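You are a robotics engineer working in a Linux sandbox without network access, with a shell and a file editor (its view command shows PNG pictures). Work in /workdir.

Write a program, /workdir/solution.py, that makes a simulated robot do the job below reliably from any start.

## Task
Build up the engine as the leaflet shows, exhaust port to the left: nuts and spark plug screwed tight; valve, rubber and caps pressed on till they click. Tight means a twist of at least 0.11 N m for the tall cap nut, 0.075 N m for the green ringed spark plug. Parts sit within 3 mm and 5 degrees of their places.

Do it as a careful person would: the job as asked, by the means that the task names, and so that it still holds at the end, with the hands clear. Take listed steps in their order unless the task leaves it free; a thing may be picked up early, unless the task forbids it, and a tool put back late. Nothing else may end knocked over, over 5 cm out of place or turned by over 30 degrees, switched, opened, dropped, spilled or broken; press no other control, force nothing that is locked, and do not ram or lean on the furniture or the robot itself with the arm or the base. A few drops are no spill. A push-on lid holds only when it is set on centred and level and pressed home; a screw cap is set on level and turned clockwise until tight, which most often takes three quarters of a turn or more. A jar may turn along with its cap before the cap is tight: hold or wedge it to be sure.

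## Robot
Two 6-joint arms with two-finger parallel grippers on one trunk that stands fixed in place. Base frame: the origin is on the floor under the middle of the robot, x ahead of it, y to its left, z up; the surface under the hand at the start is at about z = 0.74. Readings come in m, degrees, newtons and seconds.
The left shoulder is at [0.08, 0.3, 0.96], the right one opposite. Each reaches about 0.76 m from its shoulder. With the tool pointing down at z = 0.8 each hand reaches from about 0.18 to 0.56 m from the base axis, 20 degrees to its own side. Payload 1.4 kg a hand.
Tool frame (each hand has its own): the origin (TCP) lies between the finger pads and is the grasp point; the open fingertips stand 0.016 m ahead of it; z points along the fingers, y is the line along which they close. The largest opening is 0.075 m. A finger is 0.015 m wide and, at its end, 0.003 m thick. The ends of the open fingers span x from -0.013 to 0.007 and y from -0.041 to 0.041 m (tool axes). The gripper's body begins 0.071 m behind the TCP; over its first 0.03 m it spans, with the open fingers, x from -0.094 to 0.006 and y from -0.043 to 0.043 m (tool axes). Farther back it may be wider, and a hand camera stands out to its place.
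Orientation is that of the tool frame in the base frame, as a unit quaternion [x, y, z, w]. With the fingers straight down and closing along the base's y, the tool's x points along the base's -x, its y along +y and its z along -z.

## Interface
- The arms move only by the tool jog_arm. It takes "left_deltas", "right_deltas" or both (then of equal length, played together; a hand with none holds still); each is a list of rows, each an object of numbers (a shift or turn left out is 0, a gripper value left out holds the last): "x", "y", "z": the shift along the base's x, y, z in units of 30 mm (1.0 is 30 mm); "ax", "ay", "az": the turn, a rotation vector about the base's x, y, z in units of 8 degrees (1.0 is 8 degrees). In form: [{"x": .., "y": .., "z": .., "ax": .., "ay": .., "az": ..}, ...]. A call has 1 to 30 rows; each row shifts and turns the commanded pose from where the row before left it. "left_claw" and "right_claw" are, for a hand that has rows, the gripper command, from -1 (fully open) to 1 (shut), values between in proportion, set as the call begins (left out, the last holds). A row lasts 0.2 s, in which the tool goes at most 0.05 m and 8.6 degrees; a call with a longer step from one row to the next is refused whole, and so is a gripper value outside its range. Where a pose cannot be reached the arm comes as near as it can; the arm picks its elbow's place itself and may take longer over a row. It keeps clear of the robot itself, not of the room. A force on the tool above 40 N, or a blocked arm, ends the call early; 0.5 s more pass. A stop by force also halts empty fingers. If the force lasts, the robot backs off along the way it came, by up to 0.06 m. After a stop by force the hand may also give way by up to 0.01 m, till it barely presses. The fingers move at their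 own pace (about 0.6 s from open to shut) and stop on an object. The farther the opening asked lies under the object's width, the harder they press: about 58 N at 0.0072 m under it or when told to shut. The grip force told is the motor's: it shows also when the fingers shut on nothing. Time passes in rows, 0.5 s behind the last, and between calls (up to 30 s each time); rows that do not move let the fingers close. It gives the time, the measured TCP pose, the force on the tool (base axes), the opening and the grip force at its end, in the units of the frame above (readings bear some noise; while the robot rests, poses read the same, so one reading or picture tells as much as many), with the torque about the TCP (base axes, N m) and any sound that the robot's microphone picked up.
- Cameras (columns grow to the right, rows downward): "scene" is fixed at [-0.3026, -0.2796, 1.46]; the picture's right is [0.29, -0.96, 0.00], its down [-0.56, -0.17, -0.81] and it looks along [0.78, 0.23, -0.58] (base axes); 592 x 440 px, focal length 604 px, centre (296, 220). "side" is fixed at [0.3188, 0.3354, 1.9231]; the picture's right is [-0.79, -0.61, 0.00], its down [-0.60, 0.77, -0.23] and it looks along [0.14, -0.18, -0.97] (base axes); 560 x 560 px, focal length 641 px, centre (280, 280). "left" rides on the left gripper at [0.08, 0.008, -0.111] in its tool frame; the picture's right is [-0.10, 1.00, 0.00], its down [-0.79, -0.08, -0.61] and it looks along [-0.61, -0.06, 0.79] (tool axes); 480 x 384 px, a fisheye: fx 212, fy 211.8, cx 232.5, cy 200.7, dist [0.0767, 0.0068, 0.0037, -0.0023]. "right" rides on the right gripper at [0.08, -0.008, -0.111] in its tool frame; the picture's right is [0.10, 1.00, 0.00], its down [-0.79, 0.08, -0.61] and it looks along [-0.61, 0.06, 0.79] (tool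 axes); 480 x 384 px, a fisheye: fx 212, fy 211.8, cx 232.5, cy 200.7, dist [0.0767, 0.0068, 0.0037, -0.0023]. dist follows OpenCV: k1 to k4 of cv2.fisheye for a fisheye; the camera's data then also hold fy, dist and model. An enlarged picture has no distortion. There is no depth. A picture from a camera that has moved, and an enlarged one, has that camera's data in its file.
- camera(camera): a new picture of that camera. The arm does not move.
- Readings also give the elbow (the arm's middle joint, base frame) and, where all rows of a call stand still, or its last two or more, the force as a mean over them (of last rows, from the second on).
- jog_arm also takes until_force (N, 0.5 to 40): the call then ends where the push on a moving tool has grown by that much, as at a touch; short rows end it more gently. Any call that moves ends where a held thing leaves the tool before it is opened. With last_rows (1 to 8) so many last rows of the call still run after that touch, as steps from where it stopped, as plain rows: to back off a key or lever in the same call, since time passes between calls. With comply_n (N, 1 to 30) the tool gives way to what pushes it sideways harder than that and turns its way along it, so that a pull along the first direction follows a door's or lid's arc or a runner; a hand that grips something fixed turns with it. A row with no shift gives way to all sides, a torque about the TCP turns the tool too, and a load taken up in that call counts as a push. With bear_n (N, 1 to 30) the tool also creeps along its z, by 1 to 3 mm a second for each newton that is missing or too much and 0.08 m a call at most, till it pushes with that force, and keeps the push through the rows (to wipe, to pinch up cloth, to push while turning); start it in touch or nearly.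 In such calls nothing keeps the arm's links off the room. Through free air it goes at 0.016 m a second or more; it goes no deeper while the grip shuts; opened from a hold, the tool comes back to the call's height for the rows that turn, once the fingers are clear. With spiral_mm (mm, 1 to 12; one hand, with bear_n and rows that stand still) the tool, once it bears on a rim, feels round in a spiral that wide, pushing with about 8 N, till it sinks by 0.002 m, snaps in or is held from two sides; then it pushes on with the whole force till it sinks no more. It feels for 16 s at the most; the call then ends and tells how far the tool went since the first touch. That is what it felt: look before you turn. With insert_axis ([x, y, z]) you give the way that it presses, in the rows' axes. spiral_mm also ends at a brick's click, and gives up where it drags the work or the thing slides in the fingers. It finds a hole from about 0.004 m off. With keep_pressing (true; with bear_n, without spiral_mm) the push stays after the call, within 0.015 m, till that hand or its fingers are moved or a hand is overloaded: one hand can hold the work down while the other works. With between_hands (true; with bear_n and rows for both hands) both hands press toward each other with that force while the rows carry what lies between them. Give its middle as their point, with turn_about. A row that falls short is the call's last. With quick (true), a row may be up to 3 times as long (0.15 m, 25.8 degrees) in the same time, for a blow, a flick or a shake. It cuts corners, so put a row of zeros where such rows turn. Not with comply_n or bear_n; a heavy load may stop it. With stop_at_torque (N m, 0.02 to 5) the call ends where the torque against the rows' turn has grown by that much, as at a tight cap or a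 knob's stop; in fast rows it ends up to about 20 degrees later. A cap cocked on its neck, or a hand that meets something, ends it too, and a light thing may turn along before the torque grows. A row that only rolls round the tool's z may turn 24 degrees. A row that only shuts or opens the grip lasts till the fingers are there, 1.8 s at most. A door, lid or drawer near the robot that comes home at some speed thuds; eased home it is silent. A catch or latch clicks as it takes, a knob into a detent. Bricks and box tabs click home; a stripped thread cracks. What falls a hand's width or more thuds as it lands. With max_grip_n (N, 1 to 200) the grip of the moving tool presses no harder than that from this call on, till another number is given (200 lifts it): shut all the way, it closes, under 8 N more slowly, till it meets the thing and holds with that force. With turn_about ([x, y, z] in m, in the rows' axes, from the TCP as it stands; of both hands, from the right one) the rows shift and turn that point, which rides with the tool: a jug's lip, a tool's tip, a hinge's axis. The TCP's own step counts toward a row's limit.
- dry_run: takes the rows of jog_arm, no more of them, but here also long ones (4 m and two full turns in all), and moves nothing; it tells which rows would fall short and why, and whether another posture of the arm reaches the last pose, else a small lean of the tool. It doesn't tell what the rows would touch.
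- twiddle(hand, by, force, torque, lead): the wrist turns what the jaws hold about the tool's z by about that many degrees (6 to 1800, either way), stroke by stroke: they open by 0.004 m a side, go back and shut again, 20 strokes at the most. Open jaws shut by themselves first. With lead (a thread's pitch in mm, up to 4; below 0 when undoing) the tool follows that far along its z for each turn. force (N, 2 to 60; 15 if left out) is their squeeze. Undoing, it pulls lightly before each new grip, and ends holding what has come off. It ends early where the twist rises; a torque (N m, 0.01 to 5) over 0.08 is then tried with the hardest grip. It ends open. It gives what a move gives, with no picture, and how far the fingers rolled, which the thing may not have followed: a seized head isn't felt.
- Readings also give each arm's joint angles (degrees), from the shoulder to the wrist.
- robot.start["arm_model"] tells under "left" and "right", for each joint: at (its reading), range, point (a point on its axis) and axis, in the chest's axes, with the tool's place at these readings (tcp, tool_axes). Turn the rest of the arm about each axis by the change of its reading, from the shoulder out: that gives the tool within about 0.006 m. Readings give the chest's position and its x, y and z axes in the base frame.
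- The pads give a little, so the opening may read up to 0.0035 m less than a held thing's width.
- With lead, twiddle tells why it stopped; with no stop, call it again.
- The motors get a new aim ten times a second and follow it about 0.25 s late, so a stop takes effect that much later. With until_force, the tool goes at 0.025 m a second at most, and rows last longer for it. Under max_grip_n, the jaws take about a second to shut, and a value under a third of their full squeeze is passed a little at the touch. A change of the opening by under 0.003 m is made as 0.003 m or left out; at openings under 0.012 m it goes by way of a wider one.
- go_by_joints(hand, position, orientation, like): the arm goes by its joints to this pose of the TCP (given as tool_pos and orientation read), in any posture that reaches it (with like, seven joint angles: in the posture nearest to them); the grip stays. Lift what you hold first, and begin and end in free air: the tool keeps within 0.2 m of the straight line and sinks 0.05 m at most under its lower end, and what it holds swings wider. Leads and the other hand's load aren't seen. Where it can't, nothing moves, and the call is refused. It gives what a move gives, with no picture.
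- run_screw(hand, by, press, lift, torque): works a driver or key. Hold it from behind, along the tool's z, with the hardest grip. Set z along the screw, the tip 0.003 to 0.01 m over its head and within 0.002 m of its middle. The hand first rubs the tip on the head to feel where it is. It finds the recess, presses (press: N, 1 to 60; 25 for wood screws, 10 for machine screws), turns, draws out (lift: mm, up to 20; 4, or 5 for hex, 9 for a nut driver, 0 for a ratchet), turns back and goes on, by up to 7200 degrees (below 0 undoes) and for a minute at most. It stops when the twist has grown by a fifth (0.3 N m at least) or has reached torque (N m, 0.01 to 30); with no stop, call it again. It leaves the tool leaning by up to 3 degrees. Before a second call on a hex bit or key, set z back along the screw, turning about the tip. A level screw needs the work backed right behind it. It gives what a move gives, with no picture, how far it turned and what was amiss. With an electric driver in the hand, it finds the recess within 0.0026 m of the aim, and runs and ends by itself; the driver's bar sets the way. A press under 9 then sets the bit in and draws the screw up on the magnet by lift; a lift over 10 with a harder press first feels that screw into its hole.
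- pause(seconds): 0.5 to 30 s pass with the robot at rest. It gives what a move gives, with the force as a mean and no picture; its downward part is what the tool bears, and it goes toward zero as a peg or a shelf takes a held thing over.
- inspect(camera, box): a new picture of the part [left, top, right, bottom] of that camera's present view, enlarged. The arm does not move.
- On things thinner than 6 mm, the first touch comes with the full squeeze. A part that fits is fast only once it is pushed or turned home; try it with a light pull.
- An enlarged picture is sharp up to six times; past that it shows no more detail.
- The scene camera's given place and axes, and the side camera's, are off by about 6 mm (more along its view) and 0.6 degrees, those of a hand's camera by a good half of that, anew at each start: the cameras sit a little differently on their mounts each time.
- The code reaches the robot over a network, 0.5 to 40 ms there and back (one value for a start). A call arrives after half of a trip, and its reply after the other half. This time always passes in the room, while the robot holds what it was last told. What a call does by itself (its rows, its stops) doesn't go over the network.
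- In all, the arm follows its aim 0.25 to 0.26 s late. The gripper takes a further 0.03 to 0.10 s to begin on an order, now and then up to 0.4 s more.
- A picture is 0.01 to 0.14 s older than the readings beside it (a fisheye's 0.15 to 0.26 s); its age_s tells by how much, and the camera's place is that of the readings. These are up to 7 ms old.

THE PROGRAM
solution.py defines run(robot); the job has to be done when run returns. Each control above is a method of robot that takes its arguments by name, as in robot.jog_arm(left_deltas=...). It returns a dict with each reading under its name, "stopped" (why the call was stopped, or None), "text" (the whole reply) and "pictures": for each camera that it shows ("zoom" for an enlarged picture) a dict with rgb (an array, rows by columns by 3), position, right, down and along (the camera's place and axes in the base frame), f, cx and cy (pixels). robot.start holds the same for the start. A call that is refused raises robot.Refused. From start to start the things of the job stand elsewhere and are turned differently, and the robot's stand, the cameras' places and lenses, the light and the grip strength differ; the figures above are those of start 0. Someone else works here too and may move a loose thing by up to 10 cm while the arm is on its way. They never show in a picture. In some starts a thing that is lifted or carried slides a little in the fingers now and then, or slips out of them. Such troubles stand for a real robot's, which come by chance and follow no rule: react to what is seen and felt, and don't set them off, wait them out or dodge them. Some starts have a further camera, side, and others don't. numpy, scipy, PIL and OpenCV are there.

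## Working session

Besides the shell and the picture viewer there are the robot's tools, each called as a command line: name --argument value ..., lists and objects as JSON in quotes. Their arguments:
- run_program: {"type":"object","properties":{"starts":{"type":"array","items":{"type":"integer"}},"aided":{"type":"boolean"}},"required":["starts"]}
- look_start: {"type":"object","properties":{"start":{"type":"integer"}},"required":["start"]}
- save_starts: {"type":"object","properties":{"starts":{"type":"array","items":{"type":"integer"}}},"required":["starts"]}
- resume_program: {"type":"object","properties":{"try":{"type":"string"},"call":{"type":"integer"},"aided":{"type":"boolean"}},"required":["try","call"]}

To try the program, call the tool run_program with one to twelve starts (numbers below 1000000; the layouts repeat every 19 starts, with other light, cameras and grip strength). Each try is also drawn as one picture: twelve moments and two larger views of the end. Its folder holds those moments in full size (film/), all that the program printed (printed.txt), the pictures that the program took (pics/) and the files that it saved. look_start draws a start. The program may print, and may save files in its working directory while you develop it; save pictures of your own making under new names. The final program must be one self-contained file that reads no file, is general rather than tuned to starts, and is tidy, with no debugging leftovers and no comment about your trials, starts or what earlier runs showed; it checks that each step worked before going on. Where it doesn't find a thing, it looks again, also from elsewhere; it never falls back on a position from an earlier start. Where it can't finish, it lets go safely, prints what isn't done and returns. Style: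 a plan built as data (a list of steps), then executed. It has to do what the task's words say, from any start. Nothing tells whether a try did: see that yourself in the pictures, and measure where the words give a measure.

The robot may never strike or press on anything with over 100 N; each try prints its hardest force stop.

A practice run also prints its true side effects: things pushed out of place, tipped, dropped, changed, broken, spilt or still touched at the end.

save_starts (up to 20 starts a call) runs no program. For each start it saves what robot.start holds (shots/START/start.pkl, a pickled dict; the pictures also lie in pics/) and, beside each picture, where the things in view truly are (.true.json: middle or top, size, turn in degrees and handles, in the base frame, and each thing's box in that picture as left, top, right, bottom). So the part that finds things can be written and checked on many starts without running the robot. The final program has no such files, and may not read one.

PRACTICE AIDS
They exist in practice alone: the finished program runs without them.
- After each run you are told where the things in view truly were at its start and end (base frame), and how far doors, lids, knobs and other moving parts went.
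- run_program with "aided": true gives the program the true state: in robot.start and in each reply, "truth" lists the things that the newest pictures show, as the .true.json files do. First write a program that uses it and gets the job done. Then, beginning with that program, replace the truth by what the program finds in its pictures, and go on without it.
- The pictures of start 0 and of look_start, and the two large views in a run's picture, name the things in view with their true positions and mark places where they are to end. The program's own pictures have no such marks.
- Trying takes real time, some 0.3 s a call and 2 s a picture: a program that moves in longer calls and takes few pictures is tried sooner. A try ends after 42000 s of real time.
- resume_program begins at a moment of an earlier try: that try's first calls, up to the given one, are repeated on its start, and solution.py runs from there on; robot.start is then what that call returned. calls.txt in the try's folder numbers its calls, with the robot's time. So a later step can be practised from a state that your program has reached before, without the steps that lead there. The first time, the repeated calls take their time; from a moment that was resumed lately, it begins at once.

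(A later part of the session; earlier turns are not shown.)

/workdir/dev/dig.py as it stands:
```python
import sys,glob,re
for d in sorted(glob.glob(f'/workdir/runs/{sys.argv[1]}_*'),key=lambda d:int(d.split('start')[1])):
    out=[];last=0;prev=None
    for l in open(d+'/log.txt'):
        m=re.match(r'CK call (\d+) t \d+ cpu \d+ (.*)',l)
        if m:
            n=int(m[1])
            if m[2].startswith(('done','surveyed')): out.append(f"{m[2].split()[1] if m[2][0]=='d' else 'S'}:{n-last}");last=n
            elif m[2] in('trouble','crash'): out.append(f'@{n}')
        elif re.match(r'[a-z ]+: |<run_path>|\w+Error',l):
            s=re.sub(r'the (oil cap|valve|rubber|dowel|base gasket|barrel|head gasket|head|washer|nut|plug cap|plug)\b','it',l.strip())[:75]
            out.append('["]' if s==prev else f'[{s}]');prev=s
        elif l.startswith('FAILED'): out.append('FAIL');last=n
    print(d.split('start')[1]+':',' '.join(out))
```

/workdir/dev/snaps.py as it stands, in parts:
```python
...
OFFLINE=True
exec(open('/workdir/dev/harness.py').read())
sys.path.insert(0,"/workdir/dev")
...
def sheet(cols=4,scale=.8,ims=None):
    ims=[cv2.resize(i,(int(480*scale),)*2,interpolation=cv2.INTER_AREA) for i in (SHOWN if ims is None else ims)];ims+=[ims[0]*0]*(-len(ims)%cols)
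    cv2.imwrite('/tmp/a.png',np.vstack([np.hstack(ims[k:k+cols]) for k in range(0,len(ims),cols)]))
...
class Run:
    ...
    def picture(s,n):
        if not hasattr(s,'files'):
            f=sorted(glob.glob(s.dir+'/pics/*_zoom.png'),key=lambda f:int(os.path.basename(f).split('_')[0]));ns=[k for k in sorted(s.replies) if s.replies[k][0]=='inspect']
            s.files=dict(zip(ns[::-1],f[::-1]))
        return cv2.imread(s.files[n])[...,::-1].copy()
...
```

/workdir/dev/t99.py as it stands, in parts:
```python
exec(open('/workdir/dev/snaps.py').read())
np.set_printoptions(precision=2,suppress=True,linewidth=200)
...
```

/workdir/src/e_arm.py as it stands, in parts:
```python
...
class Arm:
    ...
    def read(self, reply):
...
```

run_program --starts '[76,77,97,80,81,82,91,92,98,102,103,105]'

```text
start 76: the program ran to its end; ended at 3336 s after 2150 calls; force stops 0; side effects: none; picture: runs/076_start76/film.png
truly, at the start (base frame, m): base gasket middle [0.546, 0.226, 0.755], turned -135.0 degrees; copper head gasket middle [0.631, 0.312, 0.755], turned -135.0 degrees; finned barrel middle [0.677, 0.128, 0.777], turned -108.0 degrees; cylinder head middle [0.797, 0.244, 0.756], turned -70.0 degrees; hollow dowel middle [0.549, 0.329, 0.748], turned 131.0 degrees; thick washer middle [0.412, 0.118, 0.756], turned -135.0 degrees; thick washer middle [0.377, 0.083, 0.756], turned -135.0 degrees; thick washer middle [0.342, 0.047, 0.756], turned -135.0 degrees; thick washer middle [0.306, 0.012, 0.756], turned -135.0 degrees; tall cap nut middle [0.446, 0.052, 0.754], turned 167.0 degrees; tall cap nut middle [0.337, 0.097, 0.747], turned -22.0 degrees; tall cap nut middle [0.412, 0.011, 0.754], turned 81.0 degrees; tall cap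 nut middle [0.253, -0.034, 0.752], turned -47.0 degrees; green ringed spark plug middle [0.323, -0.139, 0.757], turned -135.0 degrees; plug cap middle [0.477, -0.206, 0.75], turned 31.0 degrees; reed valve middle [0.439, -0.369, 0.762], turned -157.0 degrees
truly, at the end (base frame, m): base gasket middle [0.494, -0.057, 0.833], turned -135.0 degrees; copper head gasket middle [0.495, -0.056, 0.898], turned -135.0 degrees; finned barrel middle [0.502, -0.049, 0.86], turned -135.0 degrees; cylinder head middle [0.495, -0.056, 0.915], turned -135.0 degrees; hollow dowel middle [0.495, -0.016, 0.835], turned 100.0 degrees; thick washer middle [0.536, -0.056, 0.912], turned -62.0 degrees; thick washer middle [0.454, -0.056, 0.912], turned -80.0 degrees; thick washer middle [0.495, -0.097, 0.912], turned -80.0 degrees; thick washer middle [0.495, -0.015, 0.912], turned 164.0 degrees; tall cap nut middle [0.495, -0.016, 0.926], turned 25.0 degrees; tall cap nut middle [0.454, -0.057, 0.926], turned 147.0 degrees; tall cap nut middle [0.495, -0.098, 0.926], turned 123.0 degrees; tall cap nut middle [0.536, -0.057, 0.926], turned -165.0 degrees; green ringed spark plug middle [0.495, -0.056, 0.934], turned -135.0 degrees; plug cap middle [0.495, -0.056, 0.962], turned -165.0 degrees; reed valve middle [0.434, -0.117, 0.824], turned -135.0 degrees
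CK call 2147 t 3329 cpu 288 done 19 plug cap
END 19 []

start 77: the program ran to its end; ended at 3640 s after 2418 calls; force stops 0; side effects: none; picture: runs/076_start77/film.png
truly, at the start (base frame, m): base gasket middle [0.28, 0.121, 0.755], turned -85.0 degrees; copper head gasket middle [0.269, 0.241, 0.755], turned -85.0 degrees; finned barrel middle [0.415, 0.088, 0.777], turned -66.0 degrees; cylinder head middle [0.431, 0.293, 0.756], turned -84.0 degrees; hollow dowel middle [0.527, -0.141, 0.748], turned -106.0 degrees; hollow dowel middle [0.515, -0.236, 0.748], turned 165.0 degrees; thick washer middle [0.2, -0.032, 0.756], turned -92.0 degrees; thick washer middle [0.199, -0.082, 0.756], turned -92.0 degrees; thick washer middle [0.197, -0.132, 0.756], turned -92.0 degrees; thick washer middle [0.196, -0.182, 0.756], turned -92.0 degrees; tall cap nut middle [0.31, 0.04, 0.747], turned -117.0 degrees; tall cap nut middle [0.268, -0.111, 0.754], turned 87.0 degrees; tall cap nut middle [0.33, -0.179, 0.753], turned 160.0 degrees; tall cap nut middle [0.238, -0.184, 0.761], turned -92.0 degrees; green ringed spark plug middle [0.359, -0.291, 0.751], turned -48.0 degrees; plug cap middle [0.526, -0.278, 0.75], turned -17.0 degrees
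truly, at the end (base frame, m): base gasket middle [0.39, -0.09, 0.833], turned 90.0 degrees; copper head gasket middle [0.39, -0.09, 0.898], turned 90.0 degrees; finned barrel middle [0.39, -0.079, 0.86], turned -90.0 degrees; cylinder head middle [0.39, -0.09, 0.915], turned -91.0 degrees; hollow dowel middle [0.419, -0.119, 0.835], turned -102.0 degrees; hollow dowel middle [0.361, -0.061, 0.835], turned 77.0 degrees; thick washer middle [0.419, -0.061, 0.912], turned -134.0 degrees; thick washer middle [0.361, -0.119, 0.912], turned 173.0 degrees; thick washer middle [0.362, -0.061, 0.912], turned 60.0 degrees; thick washer middle [0.419, -0.119, 0.912], turned 35.0 degrees; tall cap nut middle [0.361, -0.119, 0.926], turned 141.0 degrees; tall cap nut middle [0.419, -0.119, 0.926], turned 59.0 degrees; tall cap nut middle [0.419, -0.061, 0.926], turned 129.0 degrees; tall cap nut middle [0.361, -0.061, 0.926], turned -45.0 degrees; green ringed spark plug middle [0.39, -0.09, 0.934], turned -107.0 degrees; plug cap middle [0.39, -0.09, 0.962], turned -178.0 degrees
CK call 2415 t 3629 cpu 304 done 19 plug cap
END 19 []

start 97: the program ran to its end; ended at 3295 s after 2305 calls; force stops 0; side effects: none; picture: runs/076_start97/film.png
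truly, at the start (base frame, m): base gasket middle [0.362, 0.07, 0.755], turned -90.0 degrees; copper head gasket middle [0.362, 0.19, 0.755], turned -90.0 degrees; finned barrel middle [0.56, -0.003, 0.777], turned -106.0 degrees; cylinder head middle [0.535, 0.171, 0.756], turned 133.0 degrees; hollow dowel middle [0.435, 0.264, 0.748], turned -134.0 degrees; thick washer middle [0.358, -0.075, 0.756], turned -90.0 degrees; thick washer middle [0.358, -0.125, 0.756], turned -90.0 degrees; thick washer middle [0.358, -0.175, 0.756], turned -90.0 degrees; thick washer middle [0.358, -0.225, 0.756], turned -90.0 degrees; tall cap nut middle [0.316, -0.056, 0.747], turned -10.0 degrees; tall cap nut middle [0.443, -0.1, 0.751], turned 112.0 degrees; tall cap nut middle [0.455, -0.188, 0.747], turned 177.0 degrees; tall cap nut middle [0.307, -0.313, 0.747], turned 61.0 degrees; green ringed spark plug middle [0.506, -0.37, 0.75], turned -115.0 degrees; plug cap middle [0.708, -0.264, 0.75], turned 58.0 degrees; reed valve middle [0.548, -0.42, 0.755], turned -79.0 degrees
truly, at the end (base frame, m): base gasket middle [0.541, -0.139, 0.833], turned -91.0 degrees; copper head gasket middle [0.539, -0.14, 0.898], turned -90.0 degrees; finned barrel middle [0.54, -0.13, 0.86], turned -90.0 degrees; cylinder head middle [0.54, -0.141, 0.915], turned 90.0 degrees; hollow dowel middle [0.511, -0.111, 0.835], turned 142.0 degrees; thick washer middle [0.569, -0.111, 0.912], turned -38.0 degrees; thick washer middle [0.51, -0.169, 0.912], turned -13.0 degrees; thick washer middle [0.569, -0.169, 0.912], turned 9.0 degrees; tall cap nut middle [0.511, -0.169, 0.926], turned 66.0 degrees; tall cap nut middle [0.569, -0.111, 0.926], turned 146.0 degrees; tall cap nut middle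 [0.569, -0.169, 0.926], turned -162.0 degrees; tall cap nut middle [0.511, -0.111, 0.926], turned 165.0 degrees; green ringed spark plug middle [0.54, -0.141, 0.934], turned -59.0 degrees; plug cap middle [0.54, -0.141, 0.962], turned -153.0 degrees; reed valve middle [0.54, -0.226, 0.824], turned -90.0 degrees; inlet rubber middle [0.54, -0.226, 0.851], turned -32.0 degrees
CK call 2301 t 3286 cpu 276 done 19 plug cap
END 19 []

start 80: the program ran to its end; ended at 3411 s after 2169 calls; force stops 0; side effects: none; picture: runs/076_start80/film.png
truly, at the start (base frame, m): base gasket middle [0.569, 0.177, 0.755], turned -125.0 degrees; copper head gasket middle [0.637, 0.275, 0.755], turned -125.0 degrees; finned barrel middle [0.659, -0.001, 0.777], turned -9.0 degrees; cylinder head middle [0.751, 0.141, 0.756], turned -94.0 degrees; hollow dowel middle [0.561, 0.042, 0.748], turned -7.0 degrees; hollow dowel middle [0.341, 0.056, 0.748], turned 175.0 degrees; thick washer middle [0.448, 0.083, 0.756], turned -135.0 degrees; thick washer middle [0.412, 0.047, 0.756], turned -135.0 degrees; thick washer middle [0.377, 0.012, 0.756], turned -135.0 degrees; thick washer middle [0.342, -0.023, 0.756], turned -135.0 degrees; tall cap nut middle [0.433, 0.14, 0.747], turned 21.0 degrees; tall cap nut middle [0.442, 0.018, 0.761], turned -135.0 degrees; tall cap nut middle [0.421, -0.037, 0.754], turned -42.0 degrees; tall cap nut middle [0.373, -0.082, 0.754], turned -158.0 degrees; green ringed spark plug middle [0.326, -0.17, 0.75], turned 35.0 degrees; plug cap middle [0.509, -0.366, 0.75], turned -61.0 degrees
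truly, at the end (base frame, m): base gasket middle [0.53, -0.092, 0.833], turned -135.0 degrees; copper head gasket middle [0.53, -0.091, 0.898], turned -135.0 degrees; finned barrel middle [0.538, -0.084, 0.86], turned -135.0 degrees; cylinder head middle [0.531, -0.092, 0.915], turned -135.0 degrees; hollow dowel middle [0.53, -0.133, 0.835], turned 6.0 degrees; hollow dowel middle [0.53, -0.051, 0.835], turned -168.0 degrees; thick washer middle [0.571, -0.091, 0.912], turned -82.0 degrees; thick washer middle [0.489, -0.092, 0.912], turned -56.0 degrees; thick washer middle [0.53, -0.133, 0.912], turned -48.0 degrees; thick washer middle [0.531, -0.05, 0.912], turned -55.0 degrees; tall cap nut middle [0.571, -0.092, 0.926], turned 73.0 degrees; tall cap nut middle [0.489, -0.092, 0.926], turned -141.0 degrees; tall cap nut middle [0.53, -0.133, 0.926], turned 34.0 degrees; tall cap nut middle [0.53, -0.051, 0.926], turned 136.0 degrees; green ringed spark plug middle [0.531, -0.092, 0.934], turned 143.0 degrees; plug cap middle [0.531, -0.092, 0.962], turned -165.0 degrees
CK call 2166 t 3401 cpu 303 done 19 plug cap
END 19 []

start 81: the program ran to its end; ended at 3587 s after 2386 calls; force stops 0; side effects: none; picture: runs/076_start81/film.png
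truly, at the start (base frame, m): base gasket middle [0.587, 0.174, 0.755], turned -144.0 degrees; copper head gasket middle [0.684, 0.245, 0.755], turned -144.0 degrees; finned barrel middle [0.633, -0.012, 0.777], turned -121.0 degrees; cylinder head middle [0.759, 0.124, 0.756], turned 81.0 degrees; hollow dowel middle [0.257, -0.061, 0.748], turned -103.0 degrees; hollow dowel middle [0.55, -0.25, 0.748], turned 63.0 degrees; thick washer middle [0.448, 0.083, 0.756], turned -135.0 degrees; thick washer middle [0.412, 0.047, 0.756], turned -135.0 degrees; thick washer middle [0.377, 0.012, 0.756], turned -135.0 degrees; thick washer middle [0.342, -0.023, 0.756], turned -135.0 degrees; tall cap nut middle [0.513, 0.073, 0.754], turned 154.0 degrees; tall cap nut middle [0.483, -0.014, 0.747], turned -33.0 degrees; tall cap nut middle [0.329, 0.041, 0.747], turned -77.0 degrees; tall cap nut middle [0.384, -0.076, 0.754], turned -83.0 degrees; green ringed spark plug middle [0.502, -0.309, 0.75], turned -168.0 degrees; plug cap middle [0.213, -0.22, 0.75], turned -144.0 degrees
truly, at the end (base frame, m): base gasket middle [0.53, -0.092, 0.833], turned -134.0 degrees; copper head gasket middle [0.53, -0.091, 0.898], turned -135.0 degrees; finned barrel middle [0.538, -0.085, 0.86], turned -136.0 degrees; cylinder head middle [0.531, -0.092, 0.915], turned 45.0 degrees; hollow dowel middle [0.531, -0.051, 0.835], turned -53.0 degrees; thick washer middle [0.571, -0.092, 0.912], turned -71.0 degrees; thick washer middle [0.489, -0.093, 0.912], turned -66.0 degrees; thick washer middle [0.53, -0.133, 0.912], turned -78.0 degrees; thick washer middle [0.53, -0.051, 0.912], turned -57.0 degrees; tall cap nut middle [0.53, -0.051, 0.926], turned 51.0 degrees; tall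 cap nut middle [0.571, -0.092, 0.926], turned 67.0 degrees; tall cap nut middle [0.489, -0.092, 0.926], turned 65.0 degrees; tall cap nut middle [0.53, -0.133, 0.926], turned 26.0 degrees; green ringed spark plug middle [0.531, -0.092, 0.934], turned 138.0 degrees; plug cap middle [0.531, -0.092, 0.962], turned -151.0 degrees; reed valve middle [0.47, -0.153, 0.824], turned 45.0 degrees
CK call 2381 t 3575 cpu 275 done 19 plug cap
END 19 []

start 82: the program ran to its end; ended at 3302 s after 2080 calls; force stops 3, the hardest at 42 N; side effects: none; picture: runs/076_start82/film.png
truly, at the start (base frame, m): base gasket middle [0.515, 0.145, 0.755], turned -140.0 degrees; copper head gasket middle [0.606, 0.223, 0.755], turned -140.0 degrees; finned barrel middle [0.597, -0.013, 0.777], turned 123.0 degrees; cylinder head middle [0.759, 0.074, 0.756], turned -122.0 degrees; hollow dowel middle [0.672, 0.033, 0.748], turned -135.0 degrees; thick washer middle [0.412, 0.047, 0.756], turned -135.0 degrees; thick washer middle [0.377, 0.012, 0.756], turned -135.0 degrees; thick washer middle [0.342, -0.023, 0.756], turned -135.0 degrees; thick washer middle [0.306, -0.059, 0.756], turned -135.0 degrees; tall cap nut middle [0.442, 0.018, 0.761], turned -135.0 degrees; tall cap nut middle [0.407, -0.018, 0.761], turned -135.0 degrees; tall cap nut middle [0.371, -0.053, 0.761], turned -135.0 degrees; tall cap nut middle [0.287, -0.153, 0.747], turned 59.0 degrees; green ringed spark plug middle [0.266, -0.195, 0.75], turned 88.0 degrees; plug cap middle [0.522, -0.4, 0.75], turned -20.0 degrees; reed valve middle [0.553, -0.252, 0.762], turned -102.0 degrees
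truly, at the end (base frame, m): base gasket middle [0.495, -0.127, 0.833], turned -135.0 degrees; copper head gasket middle [0.495, -0.127, 0.898], turned -135.0 degrees; finned barrel middle [0.503, -0.12, 0.86], turned -135.0 degrees; cylinder head middle [0.495, -0.127, 0.915], turned -136.0 degrees; hollow dowel middle [0.495, -0.086, 0.835], turned -118.0 degrees; thick washer middle [0.536, -0.127, 0.912], turned -60.0 degrees; thick washer middle [0.454, -0.127, 0.912], turned -66.0 degrees; thick washer middle [0.495, -0.168, 0.912], turned -56.0 degrees; thick washer middle [0.495, -0.086, 0.912], turned 152.0 degrees; tall cap nut middle [0.536, -0.127, 0.926], turned -144.0 degrees; tall cap nut middle [0.495, -0.086, 0.926], turned -145.0 degrees; tall cap nut middle [0.495, -0.168, 0.926], turned -160.0 degrees; tall cap nut middle [0.454, -0.127, 0.926], turned 125.0 degrees; green ringed spark plug middle [0.495, -0.127, 0.934], turned -134.0 degrees; plug cap middle [0.495, -0.127, 0.962], turned -160.0 degrees; reed valve middle [0.434, -0.188, 0.824], turned -135.0 degrees
CK call 2076 t 3292 cpu 308 done 19 plug cap
END 19 []

start 91: the program ran to its end; ended at 3225 s after 2043 calls; force stops 0; side effects: none; picture: runs/076_start91/film.png
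truly, at the start (base frame, m): base gasket middle [0.488, 0.161, 0.755], turned -136.0 degrees; copper head gasket middle [0.574, 0.244, 0.755], turned -136.0 degrees; finned barrel middle [0.596, 0.02, 0.777], turned 38.0 degrees; cylinder head middle [0.733, 0.165, 0.756], turned -20.0 degrees; hollow dowel middle [0.533, 0.07, 0.748], turned 50.0 degrees; hollow dowel middle [0.395, 0.058, 0.756], turned -108.0 degrees; thick washer middle [0.377, 0.083, 0.756], turned -135.0 degrees; thick washer middle [0.342, 0.047, 0.756], turned -135.0 degrees; thick washer middle [0.306, 0.012, 0.756], turned -135.0 degrees; thick washer middle [0.271, -0.023, 0.756], turned -135.0 degrees; tall cap nut middle [0.479, 0.054, 0.747], turned 40.0 degrees; tall cap nut middle [0.398, -0.002, 0.754], turned 63.0 degrees; tall cap nut middle [0.336, -0.018, 0.761], turned -135.0 degrees; tall cap nut middle [0.186, -0.09, 0.747], turned -40.0 degrees; green ringed spark plug middle [0.319, -0.358, 0.75], turned 125.0 degrees; plug cap middle [0.466, -0.219, 0.75], turned -110.0 degrees
truly, at the end (base frame, m): base gasket middle [0.459, -0.092, 0.833], turned -135.0 degrees; copper head gasket middle [0.461, -0.092, 0.898], turned -135.0 degrees; finned barrel middle [0.467, -0.084, 0.86], turned -135.0 degrees; cylinder head middle [0.46, -0.092, 0.915], turned -135.0 degrees; hollow dowel middle [0.46, -0.051, 0.835], turned 49.0 degrees; hollow dowel middle [0.459, -0.133, 0.835], turned -80.0 degrees; thick washer middle [0.501, -0.091, 0.912], turned -61.0 degrees; thick washer middle [0.419, -0.091, 0.912], turned -60.0 degrees; thick washer middle [0.46, -0.132, 0.912], turned -45.0 degrees; thick washer middle [0.459, -0.05, 0.912], turned 155.0 degrees; tall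 cap nut middle [0.501, -0.092, 0.926], turned 145.0 degrees; tall cap nut middle [0.46, -0.133, 0.926], turned 116.0 degrees; tall cap nut middle [0.46, -0.051, 0.926], turned -146.0 degrees; tall cap nut middle [0.419, -0.092, 0.926], turned 125.0 degrees; green ringed spark plug middle [0.46, -0.092, 0.934], turned -105.0 degrees; plug cap middle [0.46, -0.092, 0.962], turned -90.0 degrees
CK call 2040 t 3216 cpu 293 done 19 plug cap
END 19 []

start 92: the program ran to its end; ended at 3884 s after 2503 calls; force stops 0; side effects: none; picture: runs/076_start92/film.png
truly, at the start (base frame, m): base gasket middle [0.28, 0.164, 0.755], turned -97.0 degrees; copper head gasket middle [0.296, 0.283, 0.755], turned -97.0 degrees; finned barrel middle [0.44, 0.126, 0.777], turned 118.0 degrees; cylinder head middle [0.441, 0.286, 0.756], turned -80.0 degrees; hollow dowel middle [0.488, 0.005, 0.754], turned -15.0 degrees; hollow dowel middle [0.213, 0.069, 0.748], turned 175.0 degrees; thick washer middle [0.258, 0.025, 0.756], turned -90.0 degrees; thick washer middle [0.258, -0.025, 0.756], turned -90.0 degrees; thick washer middle [0.258, -0.075, 0.756], turned -90.0 degrees; thick washer middle [0.258, -0.125, 0.756], turned -90.0 degrees; tall cap nut middle [0.346, 0.045, 0.747], turned -179.0 degrees; tall cap nut middle [0.346, -0.067, 0.746], turned -166.0 degrees; tall cap nut middle [0.298, -0.101, 0.754], turned 91.0 degrees; tall cap nut middle [0.328, -0.135, 0.754], turned 5.0 degrees; green ringed spark plug middle [0.529, -0.198, 0.753], turned 0.0 degrees; plug cap middle [0.306, -0.273, 0.75], turned 166.0 degrees
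truly, at the end (base frame, m): base gasket middle [0.44, -0.041, 0.833], turned 180.0 degrees; copper head gasket middle [0.44, -0.04, 0.898], turned 0.0 degrees; finned barrel middle [0.44, -0.029, 0.86], turned -90.0 degrees; cylinder head middle [0.441, -0.04, 0.915], turned -91.0 degrees; hollow dowel middle [0.411, -0.011, 0.835], turned 87.0 degrees; hollow dowel middle [0.469, -0.069, 0.835], turned 100.0 degrees; thick washer middle [0.47, -0.011, 0.912], turned -41.0 degrees; thick washer middle [0.411, -0.068, 0.912], turned -34.0 degrees; thick washer middle [0.469, -0.068, 0.912], turned -68.0 degrees; thick washer middle [0.412, -0.011, 0.912], turned -27.0 degrees; tall cap nut middle [0.469, -0.011, 0.931], turned -70.0 degrees; tall cap nut middle [0.411, -0.069, 0.926], turned -173.0 degrees; tall cap nut middle [0.411, -0.011, 0.926], turned 145.0 degrees; tall cap nut middle [0.469, -0.069, 0.926], turned 150.0 degrees; green ringed spark plug middle [0.441, -0.04, 0.934], turned -148.0 degrees; plug cap middle [0.441, -0.04, 0.962], turned 177.0 degrees
CK call 2500 t 3875 cpu 416 done 19 plug cap
END 19 [(16, 'nut')]

start 98: the program ran to its end; ended at 1130 s after 841 calls; force stops 0; side effects: none; picture: runs/076_start98/film.png
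truly, at the start (base frame, m): base gasket middle [0.545, 0.183, 0.755], turned -135.0 degrees; copper head gasket middle [0.629, 0.268, 0.755], turned -135.0 degrees; finned barrel middle [0.611, 0.067, 0.777], turned 57.0 degrees; cylinder head middle [0.796, 0.238, 0.756], turned 16.0 degrees; hollow dowel middle [0.53, 0.286, 0.748], turned -59.0 degrees; hollow dowel middle [0.425, -0.334, 0.748], turned -166.0 degrees; thick washer middle [0.412, 0.118, 0.756], turned -135.0 degrees; thick washer middle [0.377, 0.083, 0.756], turned -135.0 degrees; thick washer middle [0.342, 0.047, 0.756], turned -135.0 degrees; thick washer middle [0.306, 0.012, 0.756], turned -135.0 degrees; tall cap nut middle [0.476, 0.084, 0.754], turned 12.0 degrees; tall cap nut middle [0.377, 0.161, 0.747], turned -179.0 degrees; tall cap nut middle [0.371, 0.018, 0.761], turned -135.0 degrees; tall cap nut middle [0.294, 0.071, 0.747], turned 97.0 degrees; green ringed spark plug middle [0.469, -0.172, 0.756], turned -149.0 degrees; plug cap middle [0.373, -0.232, 0.75], turned 113.0 degrees
truly, at the end (base frame, m): base gasket middle [0.495, -0.057, 0.833], turned 134.0 degrees; copper head gasket middle [0.495, -0.056, 0.898], turned -136.0 degrees; finned barrel middle [0.503, -0.049, 0.86], turned -135.0 degrees; cylinder head middle [0.824, 0.243, 0.756], turned 10.0 degrees; hollow dowel middle [0.495, -0.016, 0.835], turned -83.0 degrees; hollow dowel middle [0.495, -0.098, 0.835], turned -175.0 degrees; thick washer middle [0.412, 0.118, 0.756], turned -135.0 degrees; thick washer middle [0.377, 0.083, 0.756], turned -135.0 degrees; thick washer middle [0.342, 0.047, 0.756], turned -135.0 degrees; thick washer middle [0.306, 0.012, 0.756], turned -135.0 degrees; tall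 cap nut middle [0.476, 0.084, 0.754], turned 12.0 degrees; tall cap nut middle [0.377, 0.161, 0.747], turned -179.0 degrees; tall cap nut middle [0.371, 0.018, 0.761], turned -135.0 degrees; tall cap nut middle [0.294, 0.071, 0.747], turned 97.0 degrees; green ringed spark plug middle [0.469, -0.172, 0.756], turned -149.0 degrees; plug cap middle [0.373, -0.232, 0.75], turned 113.0 degrees
FAILED [(8, 'head')]
END 8 [(8, 'head')]

start 102: the program ran to its end; ended at 3512 s after 2279 calls; force stops 0; side effects: none; picture: runs/076_start102/film.png
truly, at the start (base frame, m): base gasket middle [0.51, 0.216, 0.755], turned -130.0 degrees; copper head gasket middle [0.587, 0.308, 0.755], turned -130.0 degrees; finned barrel middle [0.619, 0.046, 0.777], turned -25.0 degrees; cylinder head middle [0.718, 0.178, 0.756], turned -17.0 degrees; hollow dowel middle [0.503, 0.104, 0.756], turned -8.0 degrees; hollow dowel middle [0.462, 0.028, 0.748], turned -111.0 degrees; thick washer middle [0.412, 0.118, 0.756], turned -135.0 degrees; thick washer middle [0.377, 0.083, 0.756], turned -135.0 degrees; thick washer middle [0.342, 0.047, 0.756], turned -135.0 degrees; thick washer middle [0.306, 0.012, 0.756], turned -135.0 degrees; tall cap nut middle [0.554, 0.142, 0.747], turned 17.0 degrees; tall cap nut middle [0.361, 0.144, 0.747], turned 163.0 degrees; tall cap nut middle [0.382, -0.013, 0.754], turned 96.0 degrees; tall cap nut middle [0.344, -0.076, 0.747], turned 162.0 degrees; green ringed spark plug middle [0.629, -0.266, 0.75], turned -47.0 degrees; plug cap middle [0.246, -0.113, 0.75], turned -67.0 degrees
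truly, at the end (base frame, m): base gasket middle [0.495, -0.056, 0.833], turned -135.0 degrees; copper head gasket middle [0.495, -0.056, 0.898], turned -135.0 degrees; finned barrel middle [0.503, -0.049, 0.86], turned -135.0 degrees; cylinder head middle [0.495, -0.056, 0.915], turned -135.0 degrees; hollow dowel middle [0.495, -0.015, 0.835], turned -6.0 degrees; hollow dowel middle [0.495, -0.097, 0.835], turned -36.0 degrees; thick washer middle [0.537, -0.056, 0.912], turned -61.0 degrees; thick washer middle [0.454, -0.057, 0.912], turned -52.0 degrees; thick washer middle [0.495, -0.097, 0.912], turned -85.0 degrees; thick washer middle [0.496, -0.015, 0.912], turned -45.0 degrees; tall cap nut middle [0.536, -0.057, 0.926], turned 130.0 degrees; tall cap nut middle [0.454, -0.057, 0.926], turned 66.0 degrees; tall cap nut middle [0.495, -0.098, 0.926], turned 117.0 degrees; tall cap nut middle [0.495, -0.016, 0.926], turned 147.0 degrees; green ringed spark plug middle [0.495, -0.056, 0.934], turned -135.0 degrees; plug cap middle [0.495, -0.056, 0.962], turned -129.0 degrees
CK call 2277 t 3506 cpu 308 done 19 plug cap
END 19 []

start 103: the program ran to its end; ended at 3903 s after 2613 calls; force stops 0; side effects: none; picture: runs/076_start103/film.png
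truly, at the start (base frame, m): base gasket middle [0.35, 0.105, 0.755], turned -90.0 degrees; copper head gasket middle [0.35, 0.225, 0.755], turned -90.0 degrees; finned barrel middle [0.497, 0.145, 0.777], turned -171.0 degrees; cylinder head middle [0.499, 0.273, 0.756], turned 177.0 degrees; hollow dowel middle [0.404, 0.351, 0.748], turned -37.0 degrees; hollow dowel middle [0.309, -0.278, 0.748], turned -175.0 degrees; thick washer middle [0.308, -0.025, 0.756], turned -90.0 degrees; thick washer middle [0.308, -0.075, 0.756], turned -90.0 degrees; thick washer middle [0.308, -0.125, 0.756], turned -90.0 degrees; thick washer middle [0.308, -0.175, 0.756], turned -90.0 degrees; tall cap nut middle [0.375, 0.021, 0.754], turned 75.0 degrees; tall cap nut middle [0.383, -0.041, 0.754], turned 119.0 degrees; tall cap nut middle [0.399, -0.147, 0.746], turned 152.0 degrees; tall cap nut middle [0.277, -0.209, 0.746], turned -179.0 degrees; green ringed spark plug middle [0.396, -0.234, 0.749], turned 178.0 degrees; plug cap middle [0.372, -0.317, 0.75], turned -109.0 degrees
truly, at the end (base frame, m): base gasket middle [0.49, -0.091, 0.833], turned -90.0 degrees; copper head gasket middle [0.489, -0.089, 0.898], turned -90.0 degrees; finned barrel middle [0.49, -0.08, 0.86], turned -90.0 degrees; cylinder head middle [0.49, -0.09, 0.915], turned -90.0 degrees; hollow dowel middle [0.461, -0.061, 0.835], turned -70.0 degrees; hollow dowel middle [0.519, -0.119, 0.835], turned -174.0 degrees; thick washer middle [0.46, -0.119, 0.912], turned -81.0 degrees; thick washer middle [0.462, -0.061, 0.912], turned -54.0 degrees; thick washer middle [0.519, -0.119, 0.912], turned -120.0 degrees; thick washer middle [0.519, -0.062, 0.912], turned -100.0 degrees; tall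 cap nut middle [0.461, -0.061, 0.926], turned 156.0 degrees; tall cap nut middle [0.519, -0.119, 0.926], turned 139.0 degrees; tall cap nut middle [0.461, -0.119, 0.926], turned -166.0 degrees; tall cap nut middle [0.519, -0.061, 0.926], turned 74.0 degrees; green ringed spark plug middle [0.49, -0.09, 0.934], turned -60.0 degrees; plug cap middle [0.49, -0.09, 0.962], turned -162.0 degrees
CK call 2609 t 3894 cpu 349 done 19 plug cap
END 19 []

start 105: the program ran to its end; ended at 3626 s after 2336 calls; force stops 0; side effects: none; picture: runs/076_start105/film.png
truly, at the start (base frame, m): base gasket middle [0.351, 0.209, 0.755], turned -95.0 degrees; copper head gasket middle [0.361, 0.328, 0.755], turned -95.0 degrees; finned barrel middle [0.516, 0.255, 0.777], turned -121.0 degrees; cylinder head middle [0.448, 0.46, 0.756], turned 27.0 degrees; hollow dowel middle [0.497, 0.128, 0.748], turned 134.0 degrees; hollow dowel middle [0.565, -0.078, 0.754], turned 74.0 degrees; thick washer middle [0.308, 0.075, 0.756], turned -90.0 degrees; thick washer middle [0.308, 0.025, 0.756], turned -90.0 degrees; thick washer middle [0.308, -0.025, 0.756], turned -90.0 degrees; thick washer middle [0.308, -0.075, 0.756], turned -90.0 degrees; tall cap nut middle [0.273, 0.164, 0.747], turned -91.0 degrees; tall cap nut middle [0.247, 0.102, 0.747], turned 90.0 degrees; tall cap nut middle [0.337, 0.004, 0.754], turned -66.0 degrees; tall cap nut middle [0.274, -0.056, 0.751], turned -85.0 degrees; green ringed spark plug middle [0.425, -0.111, 0.756], turned 81.0 degrees; plug cap middle [0.429, -0.198, 0.75], turned -112.0 degrees
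truly, at the end (base frame, m): base gasket middle [0.49, 0.01, 0.833], turned -90.0 degrees; copper head gasket middle [0.49, 0.011, 0.898], turned -90.0 degrees; finned barrel middle [0.501, 0.01, 0.86], turned -180.0 degrees; cylinder head middle [0.49, 0.011, 0.915], turned -90.0 degrees; hollow dowel middle [0.519, -0.019, 0.835], turned -168.0 degrees; hollow dowel middle [0.461, 0.039, 0.835], turned 75.0 degrees; thick washer middle [0.519, 0.04, 0.912], turned -99.0 degrees; thick washer middle [0.461, -0.018, 0.912], turned -144.0 degrees; thick washer middle [0.519, -0.018, 0.912], turned -131.0 degrees; thick washer middle [0.461, 0.038, 0.912], turned -141.0 degrees; tall cap nut middle [0.461, -0.019, 0.926], turned 69.0 degrees; tall cap nut middle [0.461, 0.039, 0.926], turned 137.0 degrees; tall cap nut middle [0.519, -0.019, 0.926], turned 73.0 degrees; tall cap nut middle [0.519, 0.039, 0.926], turned 101.0 degrees; green ringed spark plug middle [0.49, 0.011, 0.934], turned -149.0 degrees; plug cap middle [0.49, 0.011, 0.962], turned -172.0 degrees
CK call 2334 t 3618 cpu 353 done 19 plug cap
END 19 []
```

```bash
cd /workdir; cd dev; python3 dig.py 076; cd ../runs; grep -H " port " 076_start*/log.txt | sed 's/076_start//; s/.log.txt//' | cut -c1-120
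```

```text
76: S:105 1:59 2:65 3:61 4:58 5:53 6:75 7:89 8:58 9:121 10:48 11:47 12:45 13:59 14:246 15:197 16:254 17:230 18:163 19:114
77: S:123 1:65 2:114 3:80 4:54 5:59 6:81 7:74 8:123 9:57 10:50 [washer: it does not go on] @1047 11:237 12:60 [washer: the left arm was stopped: stopped in row 13 (left hand): the held t] @1205 13:123 14:247 15:192 16:206 17:224 18:182 19:64
80: S:100 1:46 2:65 3:57 4:52 5:62 6:129 7:178 8:69 9:84 10:52 11:64 12:42 13:65 14:247 15:185 16:193 17:269 18:148 19:59
81: S:96 1:83 2:78 3:70 4:62 5:76 6:63 7:104 8:210 9:94 10:58 11:48 12:58 13:75 14:204 15:252 16:203 17:286 18:167 19:94
82: S:98 [oil cap: the fingers have missed it] @131 [oil cap: the right arm was stopped: out of reach] @148 ["] @164 ["] @180 1:177 2:64 3:66 4:53 5:119 6:51 7:131 8:47 9:103 10:53 11:39 12:40 13:45 14:188 15:166 16:237 17:167 18:167 19:65
91: S:103 1:71 2:57 3:60 4:59 5:66 6:75 7:106 8:71 9:79 10:51 11:56 12:50 13:50 14:228 15:180 16:227 17:240 18:153 19:58
92: S:118 1:84 2:85 3:60 4:84 5:71 6:65 7:149 8:159 9:65 [washer: the fingers have missed it] @964 10:90 11:61 12:69 13:51 14:218 15:282 16:274 [nut: the fingers have missed it in a stroke] @2137 [nut: the right arm did not get through] @2149 ["] @2158 ["] @2167 ["] @2176 ["] @2185 FAIL 18:210 19:105
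97: S:123 1:89 2:68 3:71 4:62 5:73 6:93 7:82 8:60 9:77 10:171 11:48 12:53 13:58 14:216 15:215 16:252 17:224 18:176 19:90
98: S:102 1:68 2:64 3:60 4:50 5:59 [base gasket: the left arm was stopped: stopped in row 5 (left hand): the he] @433 6:106 [barrel: the left arm was stopped: stopped in row 8 (left hand): the held th] @533 [barrel: it is not where it was] @549 ["] @567 7:187 8:64 [head: the fingers have missed it] @786 ["] @815 [head: no hand can get at it] @822 ["] @828 ["] @834 ["] @840 FAIL
102: S:104 1:111 2:64 3:64 4:60 5:55 6:78 [barrel: the left arm did not get through] @599 7:145 8:62 9:85 10:42 11:131 12:60 13:61 14:219 15:229 16:191 17:247 18:191 19:78
103: S:128 1:68 2:133 3:55 4:50 5:53 6:89 7:129 8:72 9:56 [washer: the fingers have missed it] @855 10:84 ["] @939 11:112 12:49 13:224 14:254 15:238 16:233 17:317 18:201 19:64
105: [getting ready: the left camera does not make out the engine] @44 S:157 1:116 2:76 3:81 4:54 5:90 6:93 7:128 8:75 9:59 [washer: the fingers have missed it] @953 10:94 11:60 12:46 13:55 14:232 15:226 16:261 17:246 18:133 19:52
102:544 port [0.71 0.06 0.25 0.06] [65 49 10 45]
102:581 port [0.05 0.25 0.25 0.53] [65 10 10 65]
103:584 port [0.25 0.04 0.04 0.25] [10 65 65 10]
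103:584 port [0.25 0.04 0.02 0.04] [ 10  83 120  65]
103:588 port [0.25 0.02 0.01 0.04] [ 10 138 175  65]
103:592 port [0.25 0.02 0.01 0.04] [ 10 193 230  65]
103:596 port [0.25 0.01 0.01 0.04] [ 10 248 285  65]
103:600 port [0.25 0.01 0.01 0.04] [ 10 303 340  65]
103:604 port [0.25 0.01 0.01 0.04] [ 10 358 395  65]
103:635 port [0.05 0.25 0.44 0.05] [54 10 59 65]
103:635 port [0.05 0.07 0.5  0.03] [ 54  37 114 120]
105:675 port [0.25 0.04 0.04 0.25] [10 65 65 10]
105:675 port [0.25 0.03 0.02 0.05] [ 10  77 120  63]
105:678 port [0.25 0.24 0.02 0.03] [ 10 113 175 108]
105:681 port [0.25 0.24 0.02 0.04] [ 10 113 228 117]
105:684 port [0.25 0.24 0.02 0.03] [ 10 113 283 125]
105:687 port [0.25 0.24 0.02 0.03] [ 10 113 332 125]
105:690 port [0.25 0.27 0.02 0.02] [ 10 120 387 180]
76:484 port [0.06 0.25 0.52 0.04] [45 10 48 65]
77:584 port [0.25 0.04 0.25 0.25] [10 65 10 10]
77:584 port [0.69 0.02 0.07 0.25] [ 53 120  59  10]
80:518 port [0.57 0.04 0.15 0.25] [65 65 17 10]
80:549 port [0.65 0.25 0.25 0.04] [65 10 10 65]
80:580 port [0.04 0.04 0.36 0.25] [65 65 17 10]
80:580 port [0.02 0.02 0.36 0.06] [120 114  17  46]
80:613 port [0.48 0.25 0.25 0.04] [60 10 10 65]
80:613 port [0.52 0.25 0.04 0.02] [ 74  10  65 120]
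81:536 port [0.08 0.04 0.25 0.04] [33 61 10 65]
81:536 port [0.08 0.04 0.25 0.02] [ 33  61  10 120]
81:540 port [0.04 0.04 0.53 0.01] [ 64  61  60 175]
82:636 port [0.25 0.07 0.04 0.6 ] [10 39 65 65]
82:668 port [0.19 0.25 0.05 0.04] [13 10 65 65]
82:668 port [0.19 0.05 0.05 0.03] [ 13  63 120  96]
82:672 port [0.19 0.03 0.03 0.03] [ 13 118 175  96]
82:676 port [0.19 0.03 0.03 0.02] [ 13 118 230 151]
82:680 port [0.19 0.02 0.02 0.02] [ 13 173 285 151]
82:684 port [0.19 0.02 0.02 0.01] [ 13 173 340 206]
82:688 port [0.19 0.02 0.02 0.01] [ 13 228 395 206]
91:499 port [0.5  0.25 0.25 0.04] [65 10 10 65]
91:529 port [0.53 0.25 0.25 0.04] [65 10 10 65]
92:575 port [0.25 0.25 0.04 0.04] [10 10 65 65]
92:575 port [0.76 0.08 0.02 0.02] [ 59  30 114 120]
92:609 port [0.25 0.04 0.09 0.13] [10 65 65 24]
92:609 port [0.37 0.02 0.06 0.13] [ 41 120 118  24]
92:613 port [0.16 0.02 0.05 0.04] [ 96 169 162  75]
92:617 port [0.25 0.01 0.05 0.04] [151 224 162  75]
92:621 port [0.18 0.01 0.04 0.03] [206 279 165 104]
92:625 port [0.25 0.01 0.04 0.03] [256 334 185 104]
92:629 port [0.26 0.01 0.03 0.02] [300 370 238 159]
97:587 port [0.04 0.25 0.25 0.04] [65 10 10 65]
97:587 port [0.21 0.25 0.57 0.02] [ 80  10  65 120]
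98:517 port [0.25 0.14 0.04 0.37] [10 23 65 60]
98:517 port [0.25 0.04 0.02 0.37] [ 10  78 120  60]
98:521 port [0.25 0.04 0.02 0.56] [ 10  78 175 115]
98:544 port [0.75 0.08 0.06 0.25] [62 37 41 10]
98:555 port [0.25 0.25 0.04 0.04] [10 10 65 65]
98:555 port [0.44 0.25 0.04 0.02] [ 60  10  70 120]
98:558 port [0.44 0.25 0.03 0.01] [ 60  10 110 175]
98:561 port [0.5  0.25 0.02 0.01] [ 68  10 155 230]
98:573 port [0.64 0.25 0.25 0.04] [65 10 10 65]
98:602 port [0.59 0.09 0.25 0.05] [65 37 10 59]
```

```bash
cd /workdir; grep -n "def port_shape" -A32 src/b_shapes.py; grep -n "def tints" -A14 src/c_vision.py; cat > /tmp/t2.py <<'E'
import os;os.chdir('/workdir/dev')
exec(open('snaps.py').read())
ims=[]
for name,lo,hi in (('076_start105',668,691),('076_start92',602,630)):
    R=Run(name);ns=[n for n in range(lo,hi) if R.replies[n][0]=='inspect']
    print(ns)
    for n in ns[1::2]:
        im=R.picture(n)[...,::-1].copy();im=(255*(im/255.)**(1/1.3)).astype(np.uint8);cv2.putText(im,f'{name[4:]} {n}',(4,20),0,.7,(0,255,255),2);ims.append(im)
sheet(5,.6,ims)
E
python3 /tmp/t2.py
```

```text
101:def port_shape(s):
102-    s.lathe([(15, 38), (15, 68)], "grey", at(0, 0, 38, -X), rings=(1,))
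103-    s.ring(11.4, 68, at(0, 0, 38, -X))
104-    return s.finish()
105-
106-
107-def barrel_shape(with_port):
108-    s = Shape(2.5)
109-    s.lathe([(25.5, 0), (25.5, 10)], "black", rings=(0,))
110-    for z in np.linspace(10, 71, 7):
111-        s.slab(94, 94, 12, z, z + 3, "black")
112-    s.slab(76, 76, 12, 10, 73, "black", loops=())
113-    s.prism(rounded(76, 76, 12), 73, 74.1, "grey", loops=(1,), uprights=False)
114-    s.ring(21.2, 74.1)
115-    for x, y in STUDS:
116-        s.ring(5.25, 74.1, at(x, y))
117-    s.bore = 21.2
118-    return port_shape(s) if with_port else s.finish()
119-
120-
121-def head_shape():
122-    s = Shape(2.0)
123-    s.slab(94, 94, 12, 0, 12, "grey")
124-    s.ring(7.6, 12)
125-    for x, y in STUDS:
126-        s.ring(4.4, 12, at(x, y))
127-    sideways = pose(matrix=np.c_[Y, Z, X])
128-    for side in (1, -1):
129-        for x, end, top in ((15.1, 46, 14.7), (43, 40, 12.9)):
130-            outline = np.array([(-end, 12), (end, 12), (end, 18.7), (top, 32), (-top, 32), (-end, 18.7)])
131-            s.prism(outline, side * x - 1.5, side * x + 1.5, "grey", sideways)
132-        s.prism(np.array([(17, 12), (46, 12), (46, 18.7), (17, 30.6)]) * [side, 1], -1.5, 1.5, "grey", sideways)
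133-    return s.finish()
57:    def tints(self, points, covers):
58-        """The colours at those of the points that are in sight."""
59-        points = points[self.inside(self.project(points))]
60-        columns, rows = np.round(self.project(points[unhidden(self.eye(), points, covers)])).astype(int).T
61-        return tint(self.soft[rows, columns])
62-
63-    def ray(self, pixels):
64-        flat = (np.asarray(pixels, float) - self.centre) / self.f
65-        return unit(np.concatenate([flat, np.ones_like(flat[..., :1])], -1)) @ self.frame.world()[:3, :3].T
66-
67-    def on_level(self, pixels, z):
68-        ray = self.ray(pixels)
69-        return self.eye() + ray * (z - self.eye()[2]) / np.minimum(ray[..., 2:], -1e-3)
70-
71-    def pixel_size(self, point):
[671, 672, 674, 675, 677, 678, 680, 681, 683, 684, 686, 687, 689, 690]
[605, 606, 608, 609, 612, 613, 616, 617, 620, 621, 624, 625, 628, 629]
```

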